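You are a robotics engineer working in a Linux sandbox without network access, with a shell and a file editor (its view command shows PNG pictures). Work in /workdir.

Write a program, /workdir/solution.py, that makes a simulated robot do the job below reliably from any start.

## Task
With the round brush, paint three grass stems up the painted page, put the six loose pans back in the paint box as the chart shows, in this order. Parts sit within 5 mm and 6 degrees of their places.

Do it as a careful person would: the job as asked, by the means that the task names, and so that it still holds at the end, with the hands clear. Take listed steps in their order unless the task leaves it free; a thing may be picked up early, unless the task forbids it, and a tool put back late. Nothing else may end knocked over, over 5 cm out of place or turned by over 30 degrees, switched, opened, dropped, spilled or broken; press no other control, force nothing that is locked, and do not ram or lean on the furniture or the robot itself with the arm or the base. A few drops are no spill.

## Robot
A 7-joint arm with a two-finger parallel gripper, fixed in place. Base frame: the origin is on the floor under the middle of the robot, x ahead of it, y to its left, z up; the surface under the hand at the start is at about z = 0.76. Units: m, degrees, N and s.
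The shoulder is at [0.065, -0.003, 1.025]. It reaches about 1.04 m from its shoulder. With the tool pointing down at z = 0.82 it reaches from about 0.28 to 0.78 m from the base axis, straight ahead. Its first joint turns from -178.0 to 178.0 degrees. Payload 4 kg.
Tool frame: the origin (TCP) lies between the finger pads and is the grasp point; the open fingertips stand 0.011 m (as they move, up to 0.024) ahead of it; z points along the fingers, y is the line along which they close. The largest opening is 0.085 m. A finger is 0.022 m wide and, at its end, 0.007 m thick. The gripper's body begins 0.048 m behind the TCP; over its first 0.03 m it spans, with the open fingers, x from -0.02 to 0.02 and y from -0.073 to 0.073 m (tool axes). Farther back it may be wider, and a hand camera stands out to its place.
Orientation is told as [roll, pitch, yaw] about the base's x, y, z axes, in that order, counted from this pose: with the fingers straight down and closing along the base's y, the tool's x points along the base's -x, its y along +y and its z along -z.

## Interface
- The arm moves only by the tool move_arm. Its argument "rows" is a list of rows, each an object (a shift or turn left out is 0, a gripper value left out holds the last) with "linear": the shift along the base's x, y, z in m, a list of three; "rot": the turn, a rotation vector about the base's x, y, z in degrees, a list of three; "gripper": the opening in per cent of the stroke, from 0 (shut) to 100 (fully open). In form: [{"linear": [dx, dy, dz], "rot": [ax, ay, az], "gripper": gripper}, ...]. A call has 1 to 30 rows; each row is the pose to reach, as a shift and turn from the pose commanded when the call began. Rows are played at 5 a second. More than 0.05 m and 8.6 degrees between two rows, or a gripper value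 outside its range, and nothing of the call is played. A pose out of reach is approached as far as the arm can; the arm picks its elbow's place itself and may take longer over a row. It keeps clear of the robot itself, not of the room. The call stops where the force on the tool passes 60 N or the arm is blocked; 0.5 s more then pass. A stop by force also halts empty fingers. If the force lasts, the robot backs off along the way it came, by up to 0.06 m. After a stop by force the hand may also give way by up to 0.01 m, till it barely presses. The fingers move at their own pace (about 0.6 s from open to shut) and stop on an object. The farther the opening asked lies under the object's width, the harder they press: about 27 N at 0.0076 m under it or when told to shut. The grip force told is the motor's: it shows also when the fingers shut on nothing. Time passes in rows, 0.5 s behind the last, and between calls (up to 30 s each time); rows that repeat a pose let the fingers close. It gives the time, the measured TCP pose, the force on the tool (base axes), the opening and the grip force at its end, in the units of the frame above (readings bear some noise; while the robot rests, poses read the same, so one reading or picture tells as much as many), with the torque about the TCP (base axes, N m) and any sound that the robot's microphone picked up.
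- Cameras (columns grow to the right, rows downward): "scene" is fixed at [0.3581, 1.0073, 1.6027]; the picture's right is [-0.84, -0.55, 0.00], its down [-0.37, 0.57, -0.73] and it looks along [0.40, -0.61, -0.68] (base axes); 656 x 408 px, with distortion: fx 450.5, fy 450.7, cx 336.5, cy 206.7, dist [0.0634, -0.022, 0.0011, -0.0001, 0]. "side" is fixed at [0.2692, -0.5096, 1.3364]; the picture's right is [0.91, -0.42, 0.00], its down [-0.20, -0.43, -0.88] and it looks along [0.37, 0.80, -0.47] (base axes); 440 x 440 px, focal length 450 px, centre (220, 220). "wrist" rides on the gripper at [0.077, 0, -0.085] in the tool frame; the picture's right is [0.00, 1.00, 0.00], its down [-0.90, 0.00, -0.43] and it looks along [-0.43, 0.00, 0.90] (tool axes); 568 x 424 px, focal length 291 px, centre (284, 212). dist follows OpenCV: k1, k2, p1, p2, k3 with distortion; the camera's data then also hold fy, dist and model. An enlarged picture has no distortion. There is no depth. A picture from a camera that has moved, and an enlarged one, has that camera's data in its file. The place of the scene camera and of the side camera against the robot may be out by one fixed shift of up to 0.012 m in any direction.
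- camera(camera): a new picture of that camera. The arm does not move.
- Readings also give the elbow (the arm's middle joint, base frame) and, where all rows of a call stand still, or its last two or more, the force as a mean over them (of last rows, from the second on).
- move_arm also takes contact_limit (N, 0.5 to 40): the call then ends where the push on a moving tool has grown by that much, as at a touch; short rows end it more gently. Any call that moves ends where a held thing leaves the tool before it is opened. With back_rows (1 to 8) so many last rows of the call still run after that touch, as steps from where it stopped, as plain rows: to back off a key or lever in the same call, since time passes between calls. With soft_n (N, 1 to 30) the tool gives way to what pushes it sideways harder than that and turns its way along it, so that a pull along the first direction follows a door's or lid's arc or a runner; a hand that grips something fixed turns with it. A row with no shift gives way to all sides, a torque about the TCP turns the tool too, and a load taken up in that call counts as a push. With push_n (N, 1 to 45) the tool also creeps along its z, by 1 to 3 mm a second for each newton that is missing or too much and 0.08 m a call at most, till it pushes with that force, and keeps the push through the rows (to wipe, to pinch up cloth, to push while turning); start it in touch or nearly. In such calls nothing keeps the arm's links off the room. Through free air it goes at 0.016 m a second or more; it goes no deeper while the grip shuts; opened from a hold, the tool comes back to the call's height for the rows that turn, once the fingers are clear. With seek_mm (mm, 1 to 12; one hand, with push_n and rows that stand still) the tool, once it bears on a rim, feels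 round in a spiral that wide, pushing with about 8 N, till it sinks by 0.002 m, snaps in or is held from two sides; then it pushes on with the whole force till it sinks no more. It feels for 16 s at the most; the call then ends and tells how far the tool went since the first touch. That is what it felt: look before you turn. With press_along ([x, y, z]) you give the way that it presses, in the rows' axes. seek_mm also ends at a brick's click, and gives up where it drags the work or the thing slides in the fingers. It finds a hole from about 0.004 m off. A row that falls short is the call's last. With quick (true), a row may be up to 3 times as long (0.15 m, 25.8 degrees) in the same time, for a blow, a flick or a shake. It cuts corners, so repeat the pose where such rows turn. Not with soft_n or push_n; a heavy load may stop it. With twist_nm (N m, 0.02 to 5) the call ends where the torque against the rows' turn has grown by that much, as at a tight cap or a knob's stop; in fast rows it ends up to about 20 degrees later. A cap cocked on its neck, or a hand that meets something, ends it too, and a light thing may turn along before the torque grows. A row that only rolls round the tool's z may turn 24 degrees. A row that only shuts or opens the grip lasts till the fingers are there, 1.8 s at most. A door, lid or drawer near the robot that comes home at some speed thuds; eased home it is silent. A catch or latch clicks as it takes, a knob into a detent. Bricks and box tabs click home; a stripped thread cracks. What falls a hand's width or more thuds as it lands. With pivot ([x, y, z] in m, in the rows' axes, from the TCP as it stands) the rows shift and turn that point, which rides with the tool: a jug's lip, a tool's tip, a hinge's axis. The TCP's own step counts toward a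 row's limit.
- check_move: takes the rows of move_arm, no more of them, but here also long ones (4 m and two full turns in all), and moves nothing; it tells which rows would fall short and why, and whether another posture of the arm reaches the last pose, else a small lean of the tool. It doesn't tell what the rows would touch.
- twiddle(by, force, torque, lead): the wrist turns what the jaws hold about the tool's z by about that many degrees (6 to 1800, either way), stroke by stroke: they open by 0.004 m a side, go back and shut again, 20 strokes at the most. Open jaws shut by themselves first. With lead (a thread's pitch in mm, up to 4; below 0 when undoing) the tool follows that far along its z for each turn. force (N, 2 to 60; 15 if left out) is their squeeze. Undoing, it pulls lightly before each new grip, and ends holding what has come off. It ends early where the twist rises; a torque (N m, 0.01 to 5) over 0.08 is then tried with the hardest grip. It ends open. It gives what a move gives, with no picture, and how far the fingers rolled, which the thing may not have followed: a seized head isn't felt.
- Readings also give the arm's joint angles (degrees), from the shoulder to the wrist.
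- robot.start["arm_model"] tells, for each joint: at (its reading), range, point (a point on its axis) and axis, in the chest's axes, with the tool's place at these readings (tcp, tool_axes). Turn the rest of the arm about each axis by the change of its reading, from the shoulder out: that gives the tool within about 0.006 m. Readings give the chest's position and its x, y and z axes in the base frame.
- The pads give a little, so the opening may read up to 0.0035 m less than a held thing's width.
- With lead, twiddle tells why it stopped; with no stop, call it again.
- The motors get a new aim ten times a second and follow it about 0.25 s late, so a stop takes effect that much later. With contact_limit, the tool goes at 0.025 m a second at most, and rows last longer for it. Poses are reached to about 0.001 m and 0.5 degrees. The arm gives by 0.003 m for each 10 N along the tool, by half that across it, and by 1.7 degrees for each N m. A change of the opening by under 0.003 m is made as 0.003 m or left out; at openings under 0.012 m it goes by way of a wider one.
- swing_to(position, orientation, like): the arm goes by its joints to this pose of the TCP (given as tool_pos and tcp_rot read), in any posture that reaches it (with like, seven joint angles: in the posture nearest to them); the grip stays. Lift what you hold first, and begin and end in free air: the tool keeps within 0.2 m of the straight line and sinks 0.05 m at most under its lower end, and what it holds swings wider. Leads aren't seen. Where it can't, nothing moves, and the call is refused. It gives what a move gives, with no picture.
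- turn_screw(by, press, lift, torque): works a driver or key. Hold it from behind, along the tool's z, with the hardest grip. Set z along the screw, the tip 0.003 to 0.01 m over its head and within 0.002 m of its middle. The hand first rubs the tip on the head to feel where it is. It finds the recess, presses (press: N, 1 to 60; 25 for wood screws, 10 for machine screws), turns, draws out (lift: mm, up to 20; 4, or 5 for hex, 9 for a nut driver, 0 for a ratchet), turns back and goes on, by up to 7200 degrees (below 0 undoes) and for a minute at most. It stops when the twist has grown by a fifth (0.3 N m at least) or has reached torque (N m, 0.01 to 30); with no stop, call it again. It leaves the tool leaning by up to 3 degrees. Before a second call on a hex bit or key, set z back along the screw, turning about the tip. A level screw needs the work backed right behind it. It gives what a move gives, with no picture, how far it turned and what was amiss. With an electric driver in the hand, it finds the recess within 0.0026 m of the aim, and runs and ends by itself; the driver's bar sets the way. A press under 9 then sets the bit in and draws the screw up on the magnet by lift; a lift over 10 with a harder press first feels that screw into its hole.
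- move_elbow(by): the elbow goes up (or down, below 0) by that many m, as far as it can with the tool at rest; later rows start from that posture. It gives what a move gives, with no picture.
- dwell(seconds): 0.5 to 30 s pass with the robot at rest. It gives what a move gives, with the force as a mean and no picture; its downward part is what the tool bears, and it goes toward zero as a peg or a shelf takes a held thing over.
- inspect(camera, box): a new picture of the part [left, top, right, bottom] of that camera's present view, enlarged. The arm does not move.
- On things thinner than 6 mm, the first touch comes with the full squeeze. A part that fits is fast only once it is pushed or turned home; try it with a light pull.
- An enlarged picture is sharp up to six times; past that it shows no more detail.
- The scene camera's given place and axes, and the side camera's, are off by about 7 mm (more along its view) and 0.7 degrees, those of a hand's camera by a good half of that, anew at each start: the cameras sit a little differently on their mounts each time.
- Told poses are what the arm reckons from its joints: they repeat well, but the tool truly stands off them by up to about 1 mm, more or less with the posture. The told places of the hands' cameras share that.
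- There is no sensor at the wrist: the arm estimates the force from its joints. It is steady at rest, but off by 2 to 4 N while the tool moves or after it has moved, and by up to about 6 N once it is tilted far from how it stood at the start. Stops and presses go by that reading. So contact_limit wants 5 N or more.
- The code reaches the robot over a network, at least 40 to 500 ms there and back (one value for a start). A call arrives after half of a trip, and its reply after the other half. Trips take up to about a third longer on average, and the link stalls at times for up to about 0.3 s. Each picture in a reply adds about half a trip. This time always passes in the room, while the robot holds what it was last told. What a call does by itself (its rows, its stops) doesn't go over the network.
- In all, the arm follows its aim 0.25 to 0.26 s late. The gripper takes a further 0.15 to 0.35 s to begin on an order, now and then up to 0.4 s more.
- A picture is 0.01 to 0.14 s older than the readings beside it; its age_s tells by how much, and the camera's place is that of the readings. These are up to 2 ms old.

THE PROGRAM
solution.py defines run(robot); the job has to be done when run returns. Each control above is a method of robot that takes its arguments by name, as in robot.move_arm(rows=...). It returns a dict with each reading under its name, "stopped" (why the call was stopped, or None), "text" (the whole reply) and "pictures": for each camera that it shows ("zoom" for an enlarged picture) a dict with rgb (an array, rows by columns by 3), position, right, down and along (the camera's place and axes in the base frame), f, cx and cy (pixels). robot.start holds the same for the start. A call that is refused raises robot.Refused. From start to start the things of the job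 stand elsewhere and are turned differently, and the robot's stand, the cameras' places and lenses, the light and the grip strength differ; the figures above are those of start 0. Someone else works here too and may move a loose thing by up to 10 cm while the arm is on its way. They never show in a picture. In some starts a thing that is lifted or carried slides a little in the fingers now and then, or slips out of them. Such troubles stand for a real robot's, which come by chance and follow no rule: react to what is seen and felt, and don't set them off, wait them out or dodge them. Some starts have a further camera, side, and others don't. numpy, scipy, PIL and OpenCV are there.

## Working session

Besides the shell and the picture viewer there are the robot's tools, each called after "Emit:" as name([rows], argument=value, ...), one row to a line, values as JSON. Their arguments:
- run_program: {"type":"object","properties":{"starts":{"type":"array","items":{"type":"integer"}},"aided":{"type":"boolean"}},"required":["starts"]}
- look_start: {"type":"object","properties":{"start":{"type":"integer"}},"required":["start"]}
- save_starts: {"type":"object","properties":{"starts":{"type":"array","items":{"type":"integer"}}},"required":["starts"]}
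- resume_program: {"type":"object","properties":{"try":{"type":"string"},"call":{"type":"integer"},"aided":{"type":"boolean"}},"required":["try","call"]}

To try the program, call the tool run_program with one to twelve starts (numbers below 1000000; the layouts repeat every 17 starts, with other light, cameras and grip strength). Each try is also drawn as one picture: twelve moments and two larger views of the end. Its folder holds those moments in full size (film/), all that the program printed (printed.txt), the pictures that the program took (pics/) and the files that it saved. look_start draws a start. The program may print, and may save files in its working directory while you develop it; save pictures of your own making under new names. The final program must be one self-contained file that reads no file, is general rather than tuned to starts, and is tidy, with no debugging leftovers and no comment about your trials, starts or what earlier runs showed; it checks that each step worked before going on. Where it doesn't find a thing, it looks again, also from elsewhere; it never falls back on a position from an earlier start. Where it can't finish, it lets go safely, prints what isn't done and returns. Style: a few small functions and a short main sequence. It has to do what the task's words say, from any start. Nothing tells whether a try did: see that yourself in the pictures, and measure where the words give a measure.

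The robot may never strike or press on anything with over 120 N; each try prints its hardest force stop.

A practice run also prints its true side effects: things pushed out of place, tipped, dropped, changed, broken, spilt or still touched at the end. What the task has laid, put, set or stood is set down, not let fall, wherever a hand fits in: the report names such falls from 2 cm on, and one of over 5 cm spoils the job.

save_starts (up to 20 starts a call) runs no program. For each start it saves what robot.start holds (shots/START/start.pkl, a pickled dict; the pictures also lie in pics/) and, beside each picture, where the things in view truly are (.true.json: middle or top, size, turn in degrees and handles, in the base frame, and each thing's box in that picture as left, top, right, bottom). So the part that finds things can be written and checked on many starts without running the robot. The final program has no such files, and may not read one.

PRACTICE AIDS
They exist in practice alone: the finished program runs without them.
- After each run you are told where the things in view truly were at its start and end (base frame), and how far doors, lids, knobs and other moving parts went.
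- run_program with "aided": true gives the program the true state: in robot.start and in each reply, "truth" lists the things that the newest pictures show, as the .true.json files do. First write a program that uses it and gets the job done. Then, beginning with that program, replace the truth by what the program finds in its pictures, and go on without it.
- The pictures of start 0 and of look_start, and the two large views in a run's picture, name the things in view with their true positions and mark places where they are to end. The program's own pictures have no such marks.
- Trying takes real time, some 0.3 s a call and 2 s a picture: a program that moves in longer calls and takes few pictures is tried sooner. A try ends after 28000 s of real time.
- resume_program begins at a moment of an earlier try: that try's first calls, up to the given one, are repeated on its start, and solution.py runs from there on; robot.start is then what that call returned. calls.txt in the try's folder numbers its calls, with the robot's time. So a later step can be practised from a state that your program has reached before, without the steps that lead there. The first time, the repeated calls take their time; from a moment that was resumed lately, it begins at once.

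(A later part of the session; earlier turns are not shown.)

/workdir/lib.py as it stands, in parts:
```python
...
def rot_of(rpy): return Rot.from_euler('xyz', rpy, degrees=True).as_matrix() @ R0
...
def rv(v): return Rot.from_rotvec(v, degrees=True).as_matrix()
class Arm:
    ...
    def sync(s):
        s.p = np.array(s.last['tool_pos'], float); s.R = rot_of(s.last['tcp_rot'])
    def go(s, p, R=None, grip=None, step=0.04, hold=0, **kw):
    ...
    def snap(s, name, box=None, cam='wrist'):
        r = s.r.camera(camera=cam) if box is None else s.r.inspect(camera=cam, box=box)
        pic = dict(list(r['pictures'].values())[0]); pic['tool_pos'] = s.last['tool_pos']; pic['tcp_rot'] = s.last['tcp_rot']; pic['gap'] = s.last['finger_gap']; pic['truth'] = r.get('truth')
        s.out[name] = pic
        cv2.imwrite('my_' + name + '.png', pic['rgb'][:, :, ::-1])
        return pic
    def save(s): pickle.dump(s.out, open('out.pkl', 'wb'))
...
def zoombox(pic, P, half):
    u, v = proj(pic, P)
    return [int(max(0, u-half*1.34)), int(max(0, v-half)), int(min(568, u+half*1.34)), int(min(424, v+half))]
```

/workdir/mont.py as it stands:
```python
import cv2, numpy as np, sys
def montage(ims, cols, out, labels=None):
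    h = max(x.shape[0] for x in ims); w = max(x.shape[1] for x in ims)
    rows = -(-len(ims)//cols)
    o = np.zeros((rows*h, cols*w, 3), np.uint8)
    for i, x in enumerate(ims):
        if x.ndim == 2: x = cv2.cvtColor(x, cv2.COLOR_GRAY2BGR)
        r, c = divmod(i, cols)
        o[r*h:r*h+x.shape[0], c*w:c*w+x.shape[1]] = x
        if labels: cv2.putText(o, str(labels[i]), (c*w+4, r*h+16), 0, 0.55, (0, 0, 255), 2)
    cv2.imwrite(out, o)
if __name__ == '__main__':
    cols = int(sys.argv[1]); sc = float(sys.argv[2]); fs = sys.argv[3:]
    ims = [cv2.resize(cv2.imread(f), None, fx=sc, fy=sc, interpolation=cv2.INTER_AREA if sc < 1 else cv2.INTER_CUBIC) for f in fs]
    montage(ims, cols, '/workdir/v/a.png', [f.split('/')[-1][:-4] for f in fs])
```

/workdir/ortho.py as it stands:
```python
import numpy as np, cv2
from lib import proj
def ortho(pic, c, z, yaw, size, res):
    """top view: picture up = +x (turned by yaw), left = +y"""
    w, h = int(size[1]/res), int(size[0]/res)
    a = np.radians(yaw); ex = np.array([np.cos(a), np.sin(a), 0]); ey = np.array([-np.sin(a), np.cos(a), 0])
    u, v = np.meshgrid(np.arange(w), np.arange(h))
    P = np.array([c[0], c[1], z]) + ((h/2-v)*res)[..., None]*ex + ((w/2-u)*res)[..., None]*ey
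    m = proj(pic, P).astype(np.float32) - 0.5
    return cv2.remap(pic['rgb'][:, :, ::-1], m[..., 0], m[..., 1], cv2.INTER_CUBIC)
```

Emit:
run_program(starts=[0], aided=true)

```text
start 0: the program ran to its end; ended at 180 s after 95 calls; force stops 0; side effects: none; picture: runs/007_start0/film.png
truly, at the start (base frame, m): round brush middle [0.621, 0.456, 0.775], turned 92.0 degrees; painted page middle [0.759, 0.466, 0.769], turned to -0.0 degrees (shut 0.0, open 180.0); orange paint pan middle [0.573, 0.05, 0.765], turned 12.0 degrees; scarlet paint pan middle [0.548, 0.296, 0.765], turned -12.0 degrees; olive green paint pan middle [0.566, 0.225, 0.765], turned -17.0 degrees; lemon yellow paint pan middle [0.545, -0.017, 0.765], turned 3.0 degrees; sky blue paint pan middle [0.547, 0.358, 0.765], turned -24.0 degrees; mint green paint pan middle [0.581, 0.135, 0.765], turned -4.0 degrees
truly, at the end (base frame, m): round brush middle [0.678, 0.466, 0.901], turned -180.0 degrees; painted page middle [0.759, 0.466, 0.769], turned to -0.0 degrees (shut 0.0, open 180.0); orange paint pan middle [0.573, 0.05, 0.765], turned 12.0 degrees; scarlet paint pan middle [0.548, 0.296, 0.765], turned -12.0 degrees; olive green paint pan middle [0.566, 0.225, 0.765], turned -17.0 degrees; lemon yellow paint pan middle [0.545, -0.017, 0.765], turned 3.0 degrees; sky blue paint pan middle [0.547, 0.358, 0.765], turned -24.0 degrees; mint green paint pan middle [0.581, 0.135, 0.765], turned -4.0 degrees; sketchbook middle [0.759, 0.47, 0.769], turned -88.0 degrees; crimson paint pan middle [0.651, 0.256, 0.768], turned -95.0 degrees; rose madder paint pan middle [0.678, 0.255, 0.768], turned -95.0 degrees; carmine paint pan middle [0.704, 0.251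, 0.768], turned -95.0 degrees; vermilion paint pan middle [0.733, 0.249, 0.768], turned -95.0 degrees; red paint pan middle [0.761, 0.246, 0.768], turned -95.0 degrees; sketchbook cover middle [0.749, 0.695, 0.762], turned to 180.0 degrees (shut 0.0, open 180.0); ochre yellow paint pan middle [0.648, 0.211, 0.768], turned -95.0 degrees
truly, parts that move: painted page turns from 0 (shut) to 180 (open) degrees: -0 at the start, -0 to -0 on the way, -0 at the end; sketchbook cover turns from 0 (shut) to 180 (open) degrees: 180 at the start, 180 to 180 on the way, 180 at the end; water mister trigger turns from 0 (shut) to 20 (open) degrees: -0 at the start, -0 to -0 on the way, -0 at the end
.4648, 0.8491] [17.2, -54.1, 14.3] F [-0.3, -4.0, 1.0] gap 0.0116 26.6 q [54.6, 53.3, 24.4, 96.8, 17.7, -24.9, 133.4] t 149.9
   tip at [0.6501 0.4809 0.7596]
go [0.7932 0.4649 0.8483] [ 17.1 -54.2  14.4] -> [0.793, 0.4644, 0.8472] [17.2, -54.1, 14.3] F [-1.0, -4.5, 0.8] gap 0.0116 26.6 q [32.5, 61.9, 3.0, 68.2, 38.9, -7.8, 129.4] t 156.5
   tip at [0.7897 0.4805 0.7577]
go [0.7932 0.4649 0.8893] [ 17.1 -54.2  14.4] -> [0.793, 0.4646, 0.8892] [17.2, -54.2, 14.3] F [0.4, -4.4, -0.2] gap 0.0116 26.9 q [29.5, 58.3, -3.4, 67.7, 43.0, -2.5, 129.5] t 158.1
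   tip at [0.7898 0.4808 0.7997]
go [0.6232 0.4649 0.8993] [ 17.1 -54.2  14.4] -> [0.6228, 0.4646, 0.8989] [17.2, -54.1, 14.3] F [-0.2, -4.8, 0.3] gap 0.0116 26.5 q [58.6, 45.9, 26.3, 101.3, 18.8, -21.4, 132.5] t 159.9
   tip at [0.6195 0.4807 0.8094]
go [0.6532 0.4949 0.9085] [ 17.1 -54.2  14.4] -> [0.6531, 0.4949, 0.9081] [17.2, -54.1, 14.3] F [0.6, -5.0, 0.4] gap 0.0116 27.1 q [55.5, 47.9, 22.5, 91.7, 21.8, -14.4, 130.4] t 161.4
   tip at [0.6498 0.511  0.8186]
go [0.6532 0.4949 0.8625] [ 17.1 -54.2  14.4] -> [0.6529, 0.4951, 0.8615] [17.1, -54.2, 14.4] F [-0.2, -4.6, 1.1] gap 0.0116 26.8 q [57.4, 53.5, 25.6, 92.5, 18.7, -20.0, 130.0] t 162.6
   tip at [0.6498 0.5112 0.772 ]
go [0.6532 0.4949 0.8505] [ 17.1 -54.2  14.4] -> [0.6531, 0.4949, 0.8499] [17.2, -54.1, 14.3] F [0.4, -5.0, 2.5] gap 0.0116 27.0 q [57.7, 55.0, 26.2, 92.5, 17.9, -21.3, 129.9] t 165.9
   tip at [0.6498 0.511  0.7604]
go [0.6532 0.4949 0.8489] [ 17.1 -54.2  14.4] -> [0.6532, 0.4948, 0.8485] [17.1, -54.1, 14.3] F [-0.3, -4.8, 1.4] gap 0.0116 26.7 q [57.7, 55.1, 26.3, 92.5, 17.8, -21.5, 129.9] t 166.8
   tip at [0.6499 0.5108 0.759 ]
go [0.7932 0.4949 0.8479] [ 17.1 -54.2  14.4] -> [0.7932, 0.494, 0.8471] [17.3, -54.1, 14.3] F [0.7, -3.6, -1.7] gap 0.0116 26.2 q [34.2, 63.7, 2.0, 63.5, 38.7, -4.1, 128.8] t 173.4
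   tip at [0.7898 0.5102 0.7576]
go [0.7932 0.4949 0.8889] [ 17.1 -54.2  14.4] -> [0.7925, 0.495, 0.887] [17.2, -54.1, 14.3] F [1.4, -4.9, -1.1] gap 0.0116 26.5 q [31.7, 60.4, -3.9, 63.0, 41.8, 1.0, 129.9] t 175.7
   tip at [0.7892 0.5111 0.7975]
go [0.6232 0.4949 0.8989] [ 17.1 -54.2  14.4] -> [0.6237, 0.494, 0.8974] [17.1, -54.1, 14.3] F [0.1, -6.3, 0.3] gap 0.0116 26.5 q [61.9, 48.2, 28.3, 96.9, 19.2, -18.2, 128.6] t 177.3
   tip at [0.6204 0.51   0.8079]
go [0.66  0.466 0.92 ] [  0. -20.   0.] -> [0.6597, 0.4662, 0.9188] [-0.1, -20.0, 0.1] F [-1.2, -1.5, 0.3] gap 0.0116 27.0 q [44.2, 60.3, 3.4, 33.9, 11.1, 71.4, 135.0] t 180.0
```

```bash
cd /workdir; P=runs/007_start0; grep -A2 '^touch' $P/printed.txt | grep 'tip at'; python mont.py 4 0.65 $P/my_w1_in.png $P/my_w1.png $P/my_s1end.png $P/my_s1.png $P/my_d2.png $P/my_s2end.png $P/my_d3.png $P/my_s3end.png $P/my_w4.png $P/my_d4.png $P/my_s4end.png $P/my_scene2.png
```

```text
   tip at [0.65   0.3909 0.7694]
   tip at [0.7844 0.1963 0.7662]
   tip at [0.6508 0.4212 0.7665]
```

View /workdir/v/a.png

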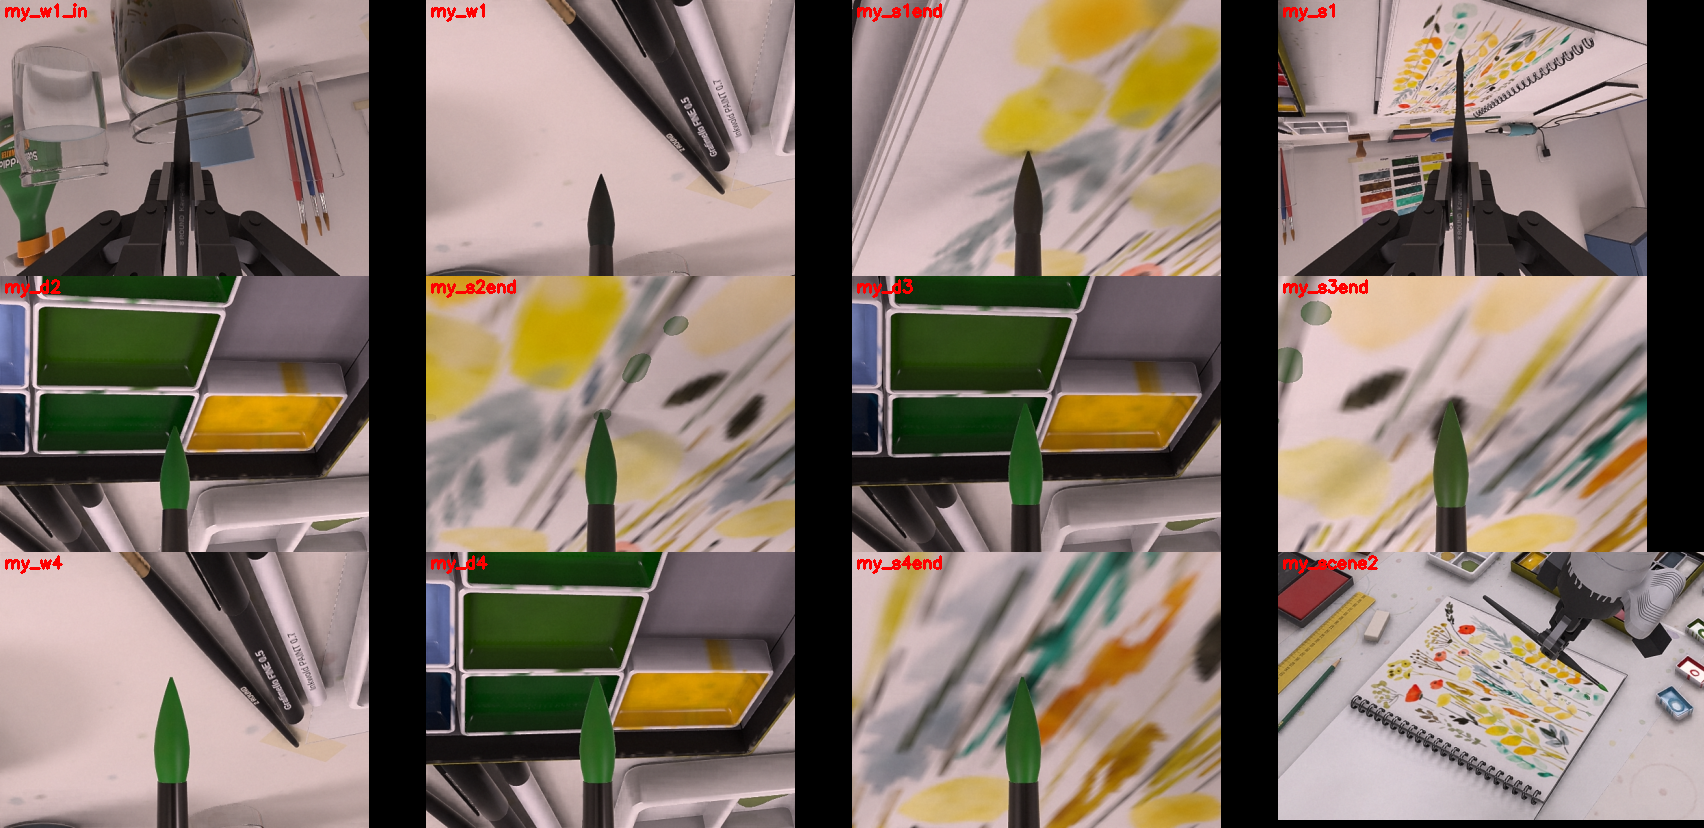

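```bash
cd /workdir; python -c "
import pickle,cv2
from ortho import *
from mont import montage
o=pickle.load(open('runs/007_start0/out.pkl','rb'))
ims=[ortho(o[k],[0.72,0.42],0.769,0,(0.18,0.09),0.00028) for k in ('s1','s2','s3','scene2')]
montage(ims,4,'v/a.png')
"; grep -n 'tip at' runs/007_start0/printed.txt | awk '{print $4,$5,$6,$7}' | tr '\n' ' ' | fold -w 200 | head -12
```

```text
[0.7997 0.1506 0.8794]  [0.9553 0.015 0.875 ] [0.9553 0.0155 0.7936]  [0.9547 0.015 0.8759]  [0.7999 0.1498 0.88 ] [0.6503 0.3908 0.8184]  [0.6501 0.3909 0.7726]  [0.65 0.3909 0.7694]  [0.65 0.3909 0.
7693]  [0.7905 0.3906 0.767 ] [0.7899 0.3903 0.8085]  [0.6199 0.3903 0.818 ] [0.8 0.1498 0.8799]  [0.9553 0.0156 0.8761]  [0.9552 0.016 0.7945]  [0.9552 0.0161 0.8751]  [0.8006 0.1496 0.8793]  [0.7845
 0.1958 0.8168]  [0.7842 0.1962 0.7722]  [0.7844 0.1963 0.7662]  [0.784 0.195 0.8175]  [0.6501 0.4213 0.8191]  [0.6502 0.4205 0.7719]  [0.6508 0.4212 0.7665]  [0.6506 0.4211 0.7663]  [0.7907 0.4211 0.
764 ] [0.7892 0.4211 0.8043]  [0.6194 0.4211 0.8141]  [0.7834 0.1964 0.8174]  [0.7843 0.1954 0.771 ] [0.7851 0.1958 0.7624]  [0.7842 0.1952 0.8172]  [0.6492 0.4512 0.8179]  [0.6494 0.4514 0.7723]  [0.
6497 0.4512 0.7604]  [0.6499 0.4513 0.7597]  [0.7903 0.4508 0.7577]  [0.79 0.451 0.7996]  [0.6198 0.4506 0.8089]  [0.8001 0.1505 0.8793]  [0.9553 0.0166 0.8759]  [0.9557 0.015 0.7939]  [0.9544 0.0148 
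0.8756]  [0.8001 0.1498 0.8796]  [0.7835 0.1963 0.8175]  [0.7839 0.1963 0.7717]  [0.7838 0.196 0.7594]  [0.7835 0.1952 0.8171]  [0.6498 0.48 0.8178]  [0.6496 0.4812 0.772 ] [0.6498 0.4806 0.7608]  [0.
6501 0.4809 0.7596]  [0.7897 0.4805 0.7577]  [0.7898 0.4808 0.7997]  [0.6195 0.4807 0.8094]  [0.6498 0.511 0.8186]  [0.6498 0.5112 0.772 ] [0.6498 0.511 0.7604]  [0.6499 0.5108 0.759 ] [0.7898 0.5102 
0.7576]  [0.7892 0.5111 0.7975]  [0.6204 0.51 0.8079]  
```

View /workdir/v/a.png

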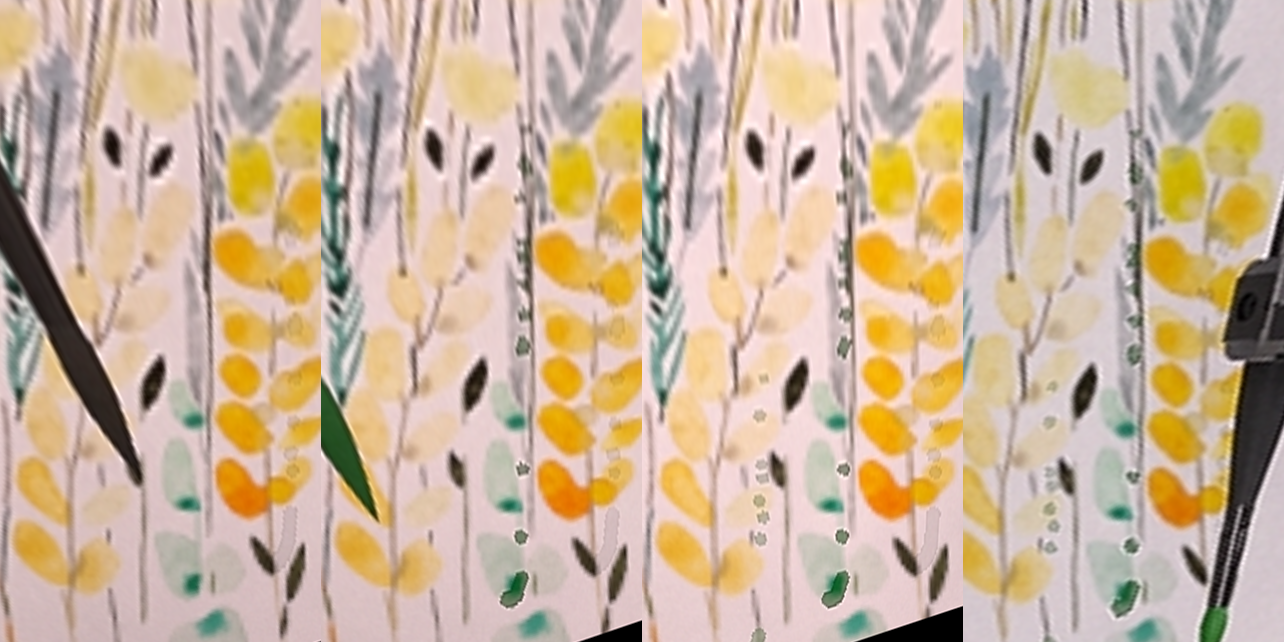

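```bash
cd /workdir; cat > ex7.py <<'EOF'
def truth(r, name):
    return [t for t in r['truth'] if t['name'] == name][0]
def run(robot):
    a = Arm(robot); T = 20
    B = truth(robot.start, 'round brush'); PG = truth(robot.start, 'painted page')
    c = np.array(B['centre']); yaw = B['yaw']; d = np.array([np.cos(np.radians(yaw)), np.sin(np.radians(yaw)), 0])
    g = c + 0.015*d
    R = rot_of([0, -T, yaw])
    a.last = robot.swing_to(position=list(g + [-0.05, -0.08, 0.2]), orientation=[0, -T, yaw], like=[30, 50, 0, 60, -20, 60, -120]); a.sync()
    a.go(g + [0, -0.04, 0.10], R)
    w = a.snap('over')
    low = R @ np.array([0.011, 0, 0.0235])
    p = g - R @ np.array([0, 0, 0.0185]); p[2] = 0.7700 - low[2]
    a.go(p + [0, 0, 0.03], R, grip=35, hold=2)
    a.go(p, R, step=0.008)
    a.go(p, R, grip=0, hold=4)
    tip_t = R.T @ (c + 0.091*d + [0, 0, 0.001] - p)
    print('tip_t', tip_t)
    a.go(p + [0, 0, 0.10], R, step=0.02)
    a.snap('lifted')
    a.go([0.62, 0.3, 0.95], rot_of([0, 0, 150]))
    def pose(phi, e=0, beta=0): return rv([0, -beta, 0]) @ rot_of([0, 90-T+e, phi+180])
    def tip(P, R, **kw):
        r = a.go(np.array(P) - R @ tip_t, R, **kw)
        at = np.array(r['tool_pos']) + rot_of(r['tcp_rot']) @ tip_t
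        print('   tip at', at.round(4), 'cmd', (a.p + a.R @ tip_t).round(4)); return a.p + a.R @ tip_t
    def tipsnap(n):
        w = dict(a.out['lifted'])
        P = a.out['lifted']['tool_pos'] + rot_of(a.out['lifted']['tcp_rot']) @ tip_t
        a.snap(n, zoombox(w, P, 40))
    G = np.array([0.784, 0.196, 0.768]); J = np.array([0.955, 0.015, 0.806])
    def water():
        R = pose(15)
        tip([0.80, 0.15, 0.88], R); tip(J + [0, 0, 0.07], R)
        tip(J + [0, 0, -0.014], R, step=0.015); robot.dwell(seconds=1.5)
        tip(J + [0, 0, 0.07], R, step=0.02); tip([0.80, 0.15, 0.88], R)
    def dip():
        R = pose(15)
        tip(G + [0, 0, 0.05], R)
        tip(G + [0, 0, 0.004], R, step=0.02)
        at = tip(G + [0, 0, -0.006], R, step=0.0005, contact_limit=5)
        robot.dwell(seconds=3.7)
        tip(G + [0, 0, 0.05], R, step=0.02)
    def stroke(n, dy, R, press):
        water(); dip()
        P = np.array([0.64, 0.466+dy, 0.769])
        tip(P + [0, 0, 0.05], R); tipsnap(n + 'a')
        tip(P + [0, 0, 0.004], R, step=0.02)
        at = tip(P + [0, 0, -0.006], R, step=0.0005, contact_limit=5)
        P[2] = at[2] - press
        tip(P, R)
        tip(P + [0.12, 0, 0], R, step=0.005)
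        tip(P + [0.12, 0, 0.04], R, step=0.02)
        tipsnap(n + 'b')
    stroke('A', -0.07, pose(90), 0.001)
    stroke('B', -0.035, pose(75, 5), 0.001)
    stroke('C', 0.0, pose(90, 0, 20), 0.001)
    stroke('D', 0.035, pose(85, 0, 10), 0.0025)
    a.go([0.60, 0.40, 0.97], pose(40, -40))
    a.snap('scene2', [260, 215, 400, 335], 'scene')
    a.snap('page')
    a.save()
EOF
cat lib.py ex7.py > solution.py
```

```text
(no output)
```

Emit:
run_program(starts=[0], aided=true)

```text
start 0: the program ran to its end; ended at 191 s after 88 calls; force stops 0; side effects: none; picture: runs/008_start0/film.png
truly, at the start (base frame, m): round brush middle [0.621, 0.456, 0.775], turned 92.0 degrees; painted page middle [0.759, 0.466, 0.769], turned to -0.0 degrees (shut 0.0, open 180.0); orange paint pan middle [0.573, 0.05, 0.765], turned 12.0 degrees; scarlet paint pan middle [0.548, 0.296, 0.765], turned -12.0 degrees; olive green paint pan middle [0.566, 0.225, 0.765], turned -17.0 degrees; lemon yellow paint pan middle [0.545, -0.017, 0.765], turned 3.0 degrees; sky blue paint pan middle [0.547, 0.358, 0.765], turned -24.0 degrees; mint green paint pan middle [0.581, 0.135, 0.765], turned -4.0 degrees
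truly, at the end (base frame, m): round brush middle [0.619, 0.415, 0.961], turned -141.0 degrees; painted page middle [0.759, 0.466, 0.769], turned to -0.0 degrees (shut 0.0, open 180.0); orange paint pan middle [0.573, 0.05, 0.765], turned 12.0 degrees; scarlet paint pan middle [0.548, 0.296, 0.765], turned -12.0 degrees; olive green paint pan middle [0.566, 0.225, 0.765], turned -17.0 degrees; lemon yellow paint pan middle [0.545, -0.017, 0.765], turned 3.0 degrees; sky blue paint pan middle [0.547, 0.358, 0.765], turned -24.0 degrees; mint green paint pan middle [0.581, 0.135, 0.765], turned -4.0 degrees; crimson paint pan middle [0.652, 0.255, 0.768], turned -95.0 degrees; rose madder paint pan middle [0.679, 0.254, 0.768], turned -95.0 degrees; sketchbook middle [0.759, 0.47, 0.769], turned -88.0 degrees; carmine paint pan middle [0.706, 0.249, 0.768], turned -96.0 degrees; ochre yellow paint pan middle [0.648, 0.211, 0.768], turned -95.0 degrees; vermilion paint pan middle [0.734, 0.249, 0.768], turned -95.0 degrees; red paint pan middle [0.761, 0.246, 0.768], turned -95.0 degrees; moss green paint pan middle [0.729, 0.203, 0.768], turned -95.0 degrees
truly, parts that move: painted page turns from 0 (shut) to 180 (open) degrees: -0 at the start, -0 to -0 on the way, -0 at the end; sketchbook cover turns from 0 (shut) to 180 (open) degrees: 180 at the start, 180 to 180 on the way, 180 at the end; water mister trigger turns from 0 (shut) to 20 (open) degrees: -0 at the start, -0 to -0 on the way, -0 at the end
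16 27.4 q [39.8, 55.3, 37.4, 109.0, 11.2, -50.4, -36.0] t 160.9
   tip at [0.7844 0.196  0.8174] cmd [0.784 0.196 0.818]
go [0.7648 0.1909 0.8543] [   0.   70. -165.] -> [0.7658, 0.1909, 0.8538] [0.1, 70.0, -165.0] F [-0.4, -4.8, 1.9] gap 0.0116 26.9 q [38.8, 61.4, 35.7, 108.1, 7.5, -54.7, -34.9] t 162.3
   tip at [0.785  0.196  0.7715] cmd [0.784 0.196 0.772]
touch
go [0.7648 0.1909 0.8443] [   0.   70. -165.] -> [0.7664, 0.1912, 0.8509] [0.1, 70.0, -165.0] F [0.8, -4.6, 2.1] gap 0.0116 26.9 q [38.6, 61.8, 35.4, 107.8, 7.2, -54.9, -34.7] t 166.8
   tip at [0.7856 0.1963 0.7686] cmd [0.784  0.196  0.7686]
go [0.7648 0.1909 0.9003] [   0.   70. -165.] -> [0.7654, 0.1909, 0.8997] [0.1, 69.9, -165.0] F [0.9, -6.7, -2.1] gap 0.0116 26.7 q [38.7, 54.6, 35.8, 108.9, 11.1, -49.9, -34.5] t 172.4
   tip at [0.7845 0.1959 0.8173] cmd [0.784 0.196 0.818]
go [0.624  0.4812 0.8998] [ 28.2  68.5 -68.6] -> [0.6246, 0.4812, 0.8989] [28.8, 68.4, -68.2] F [-0.4, -5.1, 0.6] gap 0.0116 26.4 q [37.7, 61.9, 32.0, 83.9, 63.8, -77.4, -36.8] t 174.9
   tip at [0.641  0.5009 0.8182] cmd [0.64  0.501 0.819]
go [0.624  0.4812 0.8538] [ 28.2  68.5 -68.6] -> [0.6245, 0.482, 0.853] [28.8, 68.5, -68.2] F [1.2, -4.4, 0.4] gap 0.0116 27.0 q [36.6, 66.6, 29.7, 82.9, 61.3, -77.4, -32.6] t 176.4
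   tip at [0.6409 0.5018 0.7723] cmd [0.64  0.501 0.773]
touch
go [0.624  0.4812 0.8438] [ 28.2  68.5 -68.6] -> [0.6249, 0.4813, 0.8496] [29.0, 68.5, -68.1] F [-0.2, -5.0, 2.3] gap 0.0116 26.9 q [36.9, 67.3, 30.6, 82.7, 60.7, -78.1, -32.7] t 179.5
   tip at [0.6414 0.5011 0.7689] cmd [0.64   0.501  0.7688]
go [0.624  0.4812 0.8471] [ 28.2  68.5 -68.6] -> [0.625, 0.4813, 0.8494] [29.1, 68.5, -67.9] F [-0.5, -5.3, 3.9] gap 0.0116 26.7 q [36.9, 67.3, 30.5, 82.7, 60.6, -78.1, -32.6] t 180.3
   tip at [0.6415 0.5012 0.7687] cmd [0.64   0.501  0.7663]
go [0.744  0.4812 0.8471] [ 28.2  68.5 -68.6] -> [0.744, 0.4825, 0.8487] [28.9, 68.7, -68.1] F [-2.2, -4.3, 3.6] gap 0.0116 26.8 q [27.3, 78.2, 30.9, 49.0, 66.5, -72.9, -52.7] t 185.8
   tip at [0.7603 0.5026 0.7681] cmd [0.76   0.501  0.7663]
go [0.744  0.4812 0.8871] [ 28.2  68.5 -68.6] -> [0.7442, 0.4815, 0.8865] [28.7, 68.3, -68.3] F [0.4, -5.1, -0.7] gap 0.0116 26.8 q [28.2, 74.6, 33.1, 50.4, 67.2, -74.0, -55.6] t 187.1
   tip at [0.7606 0.501  0.8057] cmd [0.76   0.501  0.8063]
go [0.6  0.4  0.97] [   0.   30. -140.] -> [0.6005, 0.4004, 0.97] [0.1, 29.9, -140.3] F [1.4, -4.6, -0.1] gap 0.0116 26.9 q [71.2, 48.9, 70.4, 83.1, 111.8, -58.4, -131.7] t 190.0
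```

```bash
cd /workdir; grep -A8 '^touch' runs/008_start0/printed.txt | grep -E 'tip at|touch' | cut -c1-70 | paste - - - - - | cut -c1-230; python -c "
import pickle,cv2
from ortho import *
from mont import montage
o=pickle.load(open('runs/008_start0/out.pkl','rb'))
ims=[ortho(o[k],[0.70,0.45],0.769,0,(0.16,0.16),0.0003) for k in ('scene2','page')]
t=np.hstack([o[n+s]['rgb'][150:400,240:330,::-1] for n in 'ABCD' for s in 'ab'])
im=np.hstack(ims); t=np.pad(t,((0,0),(0,im.shape[1]-t.shape[1]),(0,0)))
cv2.imwrite('v/a.png',np.vstack([im,t]))
"
```

```text
touch	   tip at [0.785  0.1968 0.7688] cmd [0.784  0.196  0.7688]	   tip at [0.7839 0.1962 0.8174] cmd [0.784 0.196 0.818]	   tip at [0.6404 0.396  0.8183] cmd [0.64  0.396 0.819]	   tip at [0.6407 0.3956 0.7719] cmd [0.64  0.396 
touch	   tip at [0.6409 0.3965 0.7694] cmd [0.64   0.396  0.7694]	   tip at [0.6408 0.3964 0.7693] cmd [0.64   0.396  0.7684]	   tip at [0.7595 0.3964 0.7693] cmd [0.76   0.396  0.7684]	   tip at [0.7605 0.3959 0.8076] cmd [0.76  
touch	   tip at [0.7844 0.1972 0.7688] cmd [0.784  0.196  0.7688]	   tip at [0.7835 0.196  0.8176] cmd [0.784 0.196 0.818]	   tip at [0.6399 0.4311 0.8184] cmd [0.64  0.431 0.819]	   tip at [0.6399 0.4314 0.772 ] cmd [0.64  0.431 
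touch	   tip at [0.6402 0.4317 0.7693] cmd [0.64   0.431  0.7693]	   tip at [0.6402 0.4317 0.7692] cmd [0.64   0.431  0.7683]	   tip at [0.759  0.4319 0.7694] cmd [0.76   0.431  0.7683]	   tip at [0.7597 0.4312 0.8078] cmd [0.76  
touch	   tip at [0.7842 0.1963 0.7689] cmd [0.784  0.196  0.7689]	   tip at [0.7838 0.1958 0.8181] cmd [0.784 0.196 0.818]	   tip at [0.64   0.4657 0.818 ] cmd [0.64  0.466 0.819]	   tip at [0.6409 0.4652 0.7727] cmd [0.64  0.466 
touch	   tip at [0.6405 0.4672 0.7686] cmd [0.64   0.466  0.7683]	   tip at [0.6406 0.4667 0.7688] cmd [0.64   0.466  0.7673]	   tip at [0.759  0.4669 0.7688] cmd [0.76   0.466  0.7673]	   tip at [0.76   0.4662 0.8076] cmd [0.76  
touch	   tip at [0.7856 0.1963 0.7686] cmd [0.784  0.196  0.7686]	   tip at [0.7845 0.1959 0.8173] cmd [0.784 0.196 0.818]	   tip at [0.641  0.5009 0.8182] cmd [0.64  0.501 0.819]	   tip at [0.6409 0.5018 0.7723] cmd [0.64  0.501 
touch	   tip at [0.6414 0.5011 0.7689] cmd [0.64   0.501  0.7688]	   tip at [0.6415 0.5012 0.7687] cmd [0.64   0.501  0.7663]	   tip at [0.7603 0.5026 0.7681] cmd [0.76   0.501  0.7663]	   tip at [0.7606 0.501  0.8057] cmd [0.76  
```

View /workdir/v/a.png

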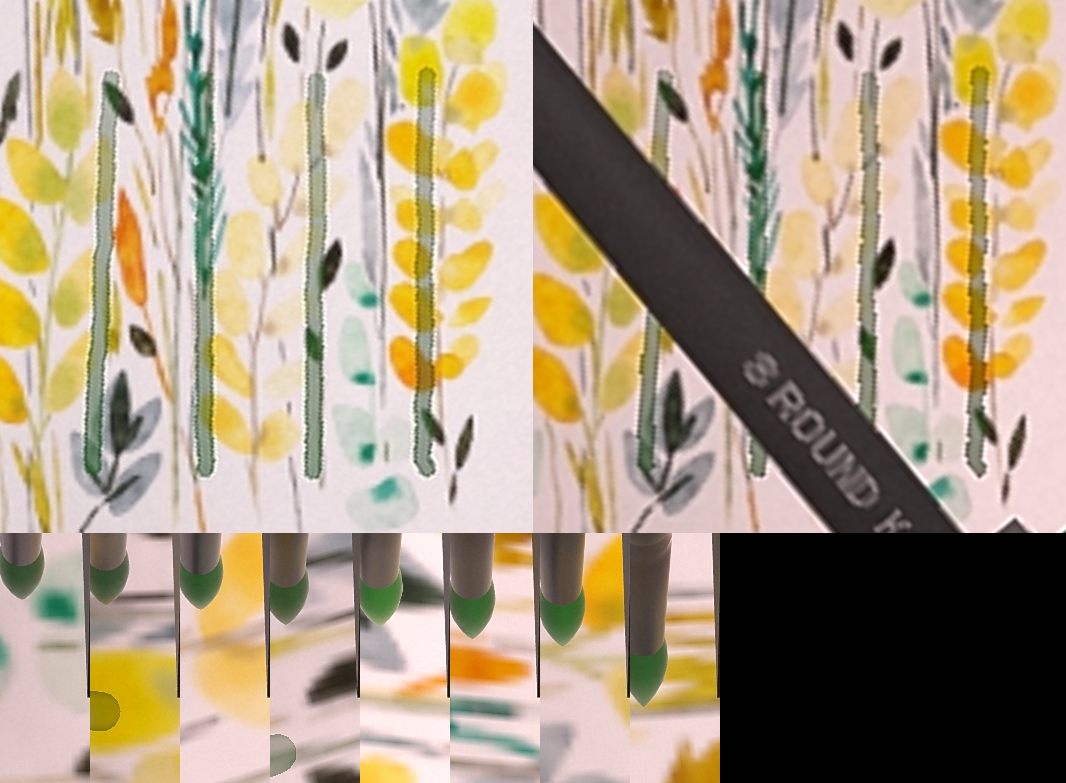

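```bash
cd /workdir; head -12 runs/008_start0/calls.txt | tr '\n' ';'; grep tip_t runs/008_start0/printed.txt; cat > ex8.py <<'EOF'
def run(robot):
    a = Arm(robot); T = 20
    tip_t = np.array([-0.0717, 0, 0.0475])
    def pose(phi, e=0, beta=0): return rv([0, -beta, 0]) @ rot_of([0, 90-T+e, phi+180])
    def tip(P, R, **kw):
        r = a.go(np.array(P) - R @ tip_t, R, **kw)
        at = np.array(r['tool_pos']) + rot_of(r['tcp_rot']) @ tip_t
        print('   tip at', at.round(4), 'cmd', (a.p + a.R @ tip_t).round(4)); return a.p + a.R @ tip_t
    def tipsnap(n): a.snap(n, [244, 300, 324, 360])
    G = np.array([0.784, 0.196, 0.768]); J = np.array([0.955, 0.015, 0.806]); J2 = np.array([0.985, -0.095, 0.823])
    def water(J, t):
        R = pose(15, 3); up = np.array([J[0], J[1], 0.895])
        tip([0.80, 0.15, 0.89], R); tip(up, R)
        tip(J + [0, 0, -0.014], R, step=0.015); robot.dwell(seconds=t)
        tip(up, R, step=0.02); tip([0.80, 0.15, 0.89], R)
    def dip(t, rub):
        R = pose(15, 3)
        tip(G + [0, 0, 0.05], R)
        tip(G + [0, 0, 0.004], R, step=0.02)
        at = tip(G + [0, 0, -0.006], R, step=0.0005, contact_limit=5)
        if rub:
            for k in range(t//5):
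                robot.move_arm(rows=[dict(linear=[0, 0.005*np.sin(i*np.pi/4), 0]) for i in range(1, 25)])
        else: robot.dwell(seconds=t)
        tip(G + [0, 0, 0.05], R, step=0.02)
    def stroke(n, dy):
        R = pose(78, 5)
        P = np.array([0.635, 0.466+dy, 0.769])
        tip(P + [0, 0, 0.05], R); tipsnap(n + 'a')
        tip(P + [0, 0, 0.004], R, step=0.02)
        at = tip(P + [0, 0, -0.006], R, step=0.0005, contact_limit=5)
        P[2] = at[2] - 0.001
        tip(P, R)
        tip(P + [0.15, 0, 0], R, step=0.006)
        tip(P + [0.15, 0, 0.04], R, step=0.02)
        tipsnap(n + 'b')
    water(J, 1.5); dip(12, False); stroke('A', -0.095)
    stroke('B', -0.055)
    water(J, 4); dip(10, True); stroke('C', -0.035)
    water(J2, 4); dip(10, True); stroke('D', -0.015)
    dip(10, True); stroke('E', 0.02)
    a.go([0.60, 0.30, 0.97], pose(40, -20))
    a.snap('scene2', [260, 215, 400, 335], 'scene')
    a.save()
EOF
cat lib.py ex8.py > solution.py
```

```text
1 12.4 s swing_to;2 13.8 s move_arm;3 13.9 s camera;4 15.4 s move_arm;5 16.9 s move_arm;6 19.0 s move_arm;7 20.8 s move_arm;8 21.0 s camera;9 23.4 s move_arm;10 26.4 s move_arm;11 28.3 s move_arm;12 30.1 s move_arm;tip_t [-7.05750355e-02  4.51498546e-17  4.68058181e-02]
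```

Emit:
resume_program(try="008_start0", call=9)

```text
start 0: the program ran to its end; ended at 237 s after 83 calls; force stops 0; side effects: none; picture: runs/009_start0/film.png
truly, at the start (base frame, m): round brush middle [0.621, 0.456, 0.775], turned 92.0 degrees; painted page middle [0.759, 0.466, 0.769], turned to -0.0 degrees (shut 0.0, open 180.0); orange paint pan middle [0.573, 0.05, 0.765], turned 12.0 degrees; scarlet paint pan middle [0.548, 0.296, 0.765], turned -12.0 degrees; olive green paint pan middle [0.566, 0.225, 0.765], turned -17.0 degrees; lemon yellow paint pan middle [0.545, -0.017, 0.765], turned 3.0 degrees; sky blue paint pan middle [0.547, 0.358, 0.765], turned -24.0 degrees; mint green paint pan middle [0.581, 0.135, 0.765], turned -4.0 degrees
truly, at the end (base frame, m): round brush middle [0.62, 0.315, 0.97], turned -141.0 degrees; painted page middle [0.759, 0.466, 0.769], turned to -0.0 degrees (shut 0.0, open 180.0); orange paint pan middle [0.573, 0.05, 0.765], turned 12.0 degrees; scarlet paint pan middle [0.548, 0.296, 0.765], turned -12.0 degrees; olive green paint pan middle [0.566, 0.225, 0.765], turned -17.0 degrees; lemon yellow paint pan middle [0.545, -0.017, 0.765], turned 3.0 degrees; sky blue paint pan middle [0.547, 0.358, 0.765], turned -24.0 degrees; mint green paint pan middle [0.581, 0.135, 0.765], turned -4.0 degrees; crimson paint pan middle [0.652, 0.256, 0.768], turned -96.0 degrees; rose madder paint pan middle [0.679, 0.254, 0.768], turned -96.0 degrees; ochre yellow paint pan middle [0.648, 0.211, 0.768], turned -95.0 degrees; carmine paint pan middle [0.705, 0.25, 0.768], turned -96.0 degrees; forest green paint pan middle [0.644, 0.166, 0.768], turned -95.0 degrees; vermilion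 paint pan middle [0.734, 0.249, 0.768], turned -95.0 degrees; pine green paint pan middle [0.671, 0.163, 0.768], turned -95.0 degrees; moss green paint pan middle [0.728, 0.204, 0.768], turned -95.0 degrees
truly, parts that move: painted page turns from 0 (shut) to 180 (open) degrees: -0 at the start, -0 to -0 on the way, -0 at the end; sketchbook cover turns from 0 (shut) to 180 (open) degrees: 180 at the start, 180 to 180 on the way, 180 at the end; water mister trigger turns from 0 (shut) to 20 (open) degrees: -0 at the start, -0 to -0 on the way, -0 at the end
6.8 q [40.8, 57.5, 38.5, 110.7, 7.7, -55.8, -35.8] t 197.9
   tip at [0.7852 0.1968 0.8179] cmd [0.784 0.196 0.818]
go [0.7604 0.1897 0.8545] [  -0.   73. -165.] -> [0.7605, 0.19, 0.8543] [-0.7, 73.1, -165.9] F [0.1, -3.8, 0.9] gap 0.0116 26.2 q [40.4, 64.0, 37.4, 109.7, 4.0, -60.2, -35.8] t 199.9
   tip at [0.7842 0.1966 0.7719] cmd [0.784 0.196 0.772]
touch
go [0.7604 0.1897 0.8445] [  -0.   73. -165.] -> [0.7611, 0.1905, 0.8493] [-1.0, 73.7, -166.1] F [1.7, -6.4, 0.9] gap 0.0116 26.2 q [40.1, 65.1, 37.0, 109.4, 3.0, -61.5, -35.4] t 205.0
   tip at [0.7856 0.1974 0.7672] cmd [0.784  0.196  0.7668]
go [0.7604 0.1897 0.9005] [  -0.   73. -165.] -> [0.7607, 0.1895, 0.9004] [-0.4, 73.2, -165.6] F [-0.3, -5.3, -0.1] gap 0.0116 27.2 q [40.6, 57.4, 38.3, 110.9, 7.8, -56.2, -35.5] t 217.1
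   tip at [0.7846 0.196  0.818 ] cmd [0.784 0.196 0.818]
go [0.6293 0.4593 0.9006] [   0.   75. -102.] -> [0.6299, 0.4589, 0.8999] [-0.3, 75.1, -102.5] F [1.1, -5.4, 0.4] gap 0.0116 26.9 q [36.9, 62.8, 32.7, 88.5, 57.8, -81.7, -43.2] t 219.4
   tip at [0.6356 0.4858 0.8184] cmd [0.635 0.486 0.819]
go [0.6293 0.4593 0.8546] [   0.   75. -102.] -> [0.6295, 0.4592, 0.854] [-0.4, 75.2, -102.6] F [-2.3, -4.9, 2.8] gap 0.0116 27.0 q [36.2, 68.1, 31.4, 87.2, 54.9, -82.8, -39.6] t 220.9
   tip at [0.6352 0.4862 0.7725] cmd [0.635 0.486 0.773]
touch
go [0.6293 0.4593 0.8446] [   0.   75. -102.] -> [0.6299, 0.4601, 0.8491] [-0.1, 75.6, -102.3] F [3.2, -6.2, 1.1] gap 0.0116 26.8 q [35.9, 68.8, 30.8, 86.8, 54.5, -82.9, -38.9] t 225.8
   tip at [0.6358 0.4876 0.7678] cmd [0.635  0.486  0.7675]
go [0.6293 0.4593 0.8481] [   0.   75. -102.] -> [0.6297, 0.4594, 0.849] [-1.0, 75.5, -103.1] F [1.6, -6.1, 2.3] gap 0.0116 26.9 q [35.8, 68.7, 30.8, 86.7, 54.8, -82.9, -39.2] t 226.6
   tip at [0.6352 0.4869 0.7677] cmd [0.635  0.486  0.7665]
go [0.7793 0.4593 0.8481] [   0.   75. -102.] -> [0.7797, 0.4593, 0.8492] [-1.6, 75.4, -103.7] F [-0.8, -4.9, 2.8] gap 0.0116 27.2 q [24.2, 81.9, 32.4, 43.8, 60.8, -73.3, -64.5] t 232.5
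   tip at [0.785  0.4867 0.7678] cmd [0.785  0.486  0.7665]
go [0.7793 0.4593 0.8881] [   0.   75. -102.] -> [0.7794, 0.459, 0.8874] [-1.3, 75.2, -103.4] F [1.1, -6.0, 0.2] gap 0.0116 26.6 q [24.7, 77.9, 32.9, 46.0, 62.5, -73.8, -66.7] t 233.8
   tip at [0.7847 0.4861 0.8059] cmd [0.785  0.486  0.8065]
go [0.6  0.3  0.97] [   0.   50. -140.] -> [0.6001, 0.2996, 0.969] [-0.1, 50.2, -140.4] F [1.7, -5.5, -0.1] gap 0.0116 27.0 q [58.0, 32.3, 50.9, 114.8, 71.8, -38.5, -70.6] t 236.2
```

```bash
cd /workdir; python -c "
import pickle,cv2
from ortho import *
o=pickle.load(open('runs/009_start0/out.pkl','rb'))
im=ortho(o['scene2'],[0.71,0.43],0.769,0,(0.19,0.16),0.00025)
t=[o[n+s]['rgb'][130:400,230:350,::-1] for n in 'ABCDE' for s in 'ab']
t=np.vstack([np.hstack(t[0::2]),np.hstack(t[1::2])])
t=np.pad(t,((0,im.shape[0]-t.shape[0]),(0,0),(0,0)))
cv2.imwrite('v/a.png',np.hstack([im,t]))
"
```

```text
(no output)
```

View /workdir/v/a.png

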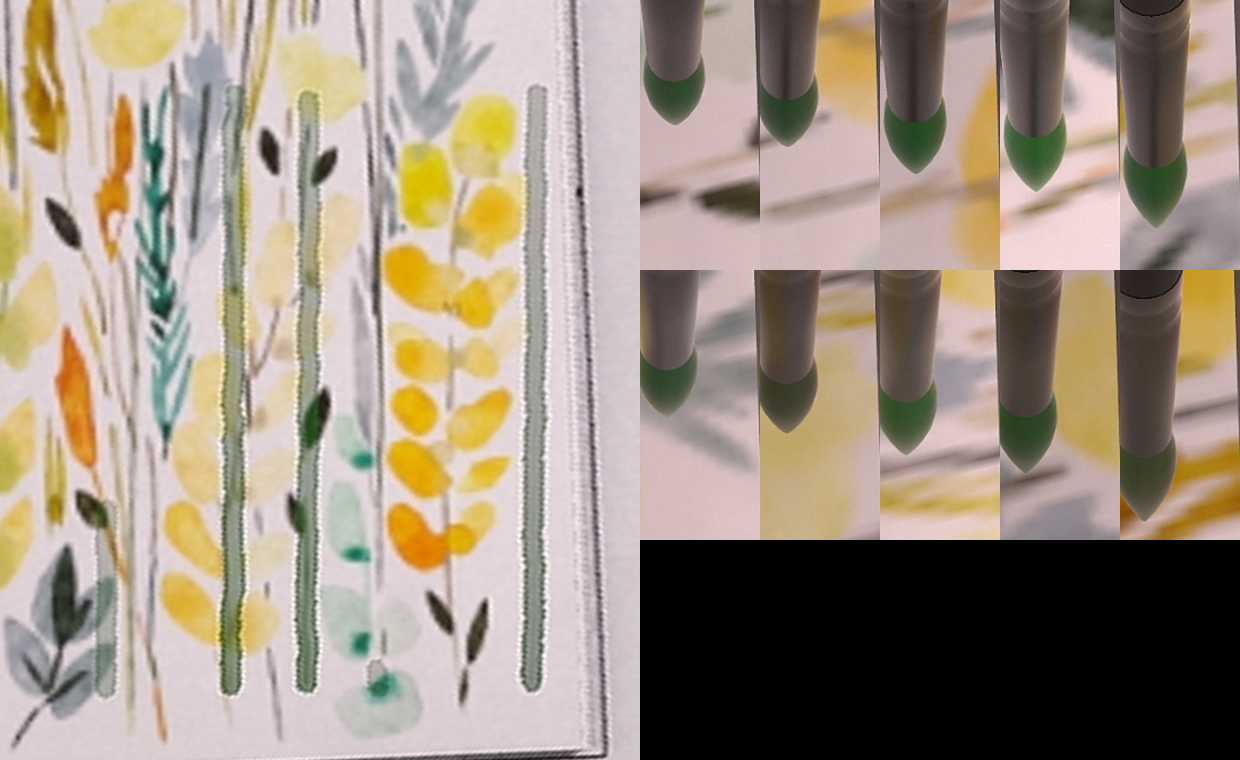

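```bash
cd /workdir; python -c "
import pickle,cv2
from ortho import *
o=pickle.load(open('runs/003_start0/out.pkl','rb'))
e=pickle.load(open('runs/002_start0/ex1.pkl','rb'))
a=ortho(e['box2']['pictures']['wrist'],[0.741,0.179],0.773,-5,(0.26,0.22),0.00033)
b=ortho(o['gap1'],[0.689,0.205],0.773,-5,(0.26*0.33,0.22*0.33),0.00033*0.33)
cv2.imwrite('v/a.png',np.hstack([a,b[:a.shape[0]]]))
print(a.shape,b.shape)
"
```

```text
(787, 666, 3) (787, 666, 3)
```

View /workdir/v/a.png

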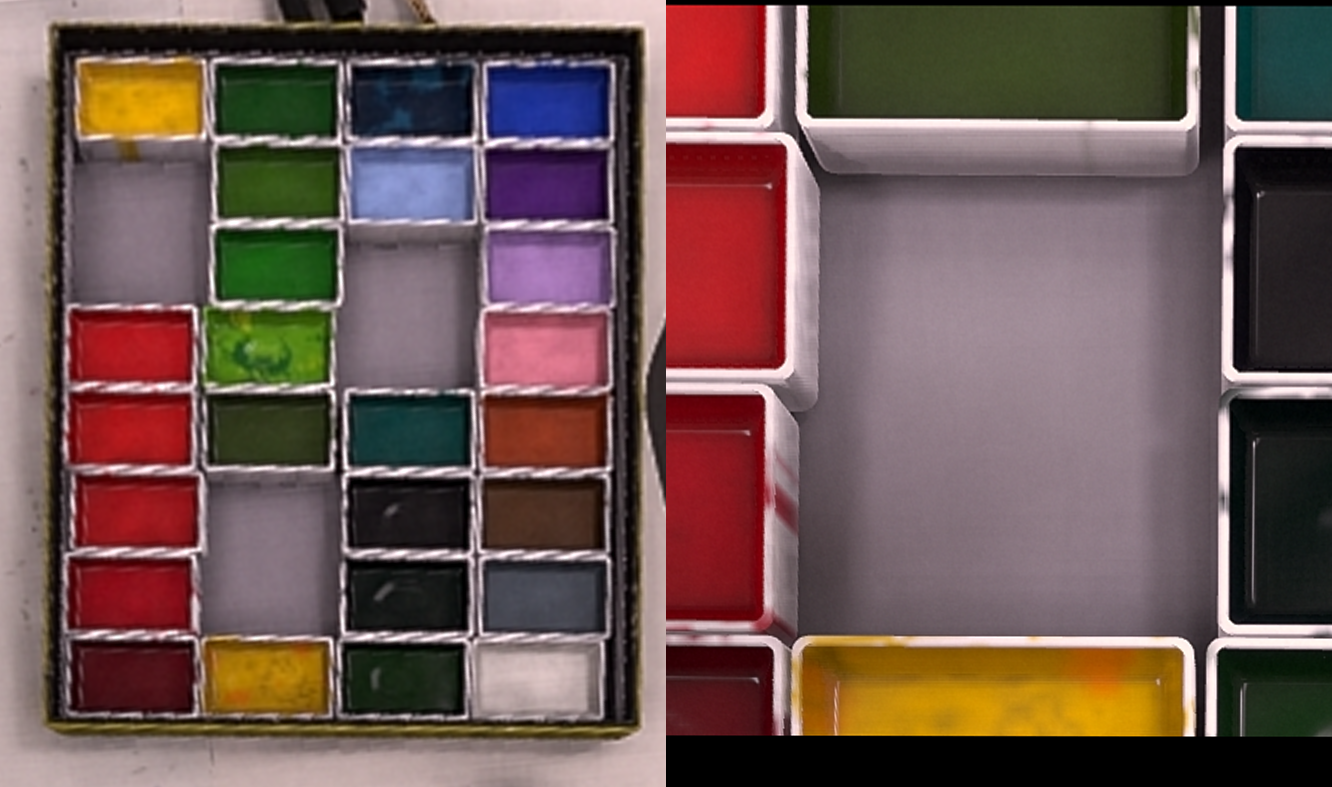

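```bash
cd /workdir; cat > t2.py <<'EOF'
import pickle,cv2
from ortho import *
o=pickle.load(open('runs/003_start0/out.pkl','rb'))
e=pickle.load(open('runs/002_start0/ex1.pkl','rb'))
A=e['box2']['pictures']['wrist']; B=o['box']; C=e['page2']['pictures']['wrist']
def ncc(a,b):
    a=a.astype(float)-a.mean((0,1)); b=b.astype(float)-b.mean((0,1)); return (a*b).sum()/np.sqrt((a*a).sum()*(b*b).sum())
def olive(im):
    im=im.astype(np.float32); return cv2.GaussianBlur(np.clip((im[...,1]+im[...,2])/2-im[...,0],0,60),(0,0),1)
for name,c,sz in (('pans',[0.70,0.14],(0.05,0.05)),('pans2',[0.70,0.245],(0.05,0.03)),('far rim',[0.858,0.17],(0.02,0.1)),('near rim',[0.628,0.19],(0.012,0.1))):
    for P,Q in ((A,B),(A,C)):
        zs=np.arange(0.765,0.79,0.0005)
        s=[ncc(ortho(P,c,z,-5,sz,0.0004),ortho(Q,c,z,-5,sz,0.0004)) for z in zs]
        print(name,zs[np.argmax(s)].round(4),round(max(s),2))
ims=[]
for z in (0.773,0.777,0.781):
    ims.append(np.hstack([ortho(P,[0.66,0.27],z,-5,(0.09,0.05),0.00025) for P in (A,B,C)]))
cv2.imwrite('v/a.png',np.hstack(ims))
EOF
python t2.py
```

```text
pans 0.773 0.93
pans 0.773 0.92
pans2 0.7725 0.91
pans2 0.7725 0.93
far rim 0.7795 0.93
far rim 0.778 0.83
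near rim 0.777 0.78
near rim 0.765 0.73
```

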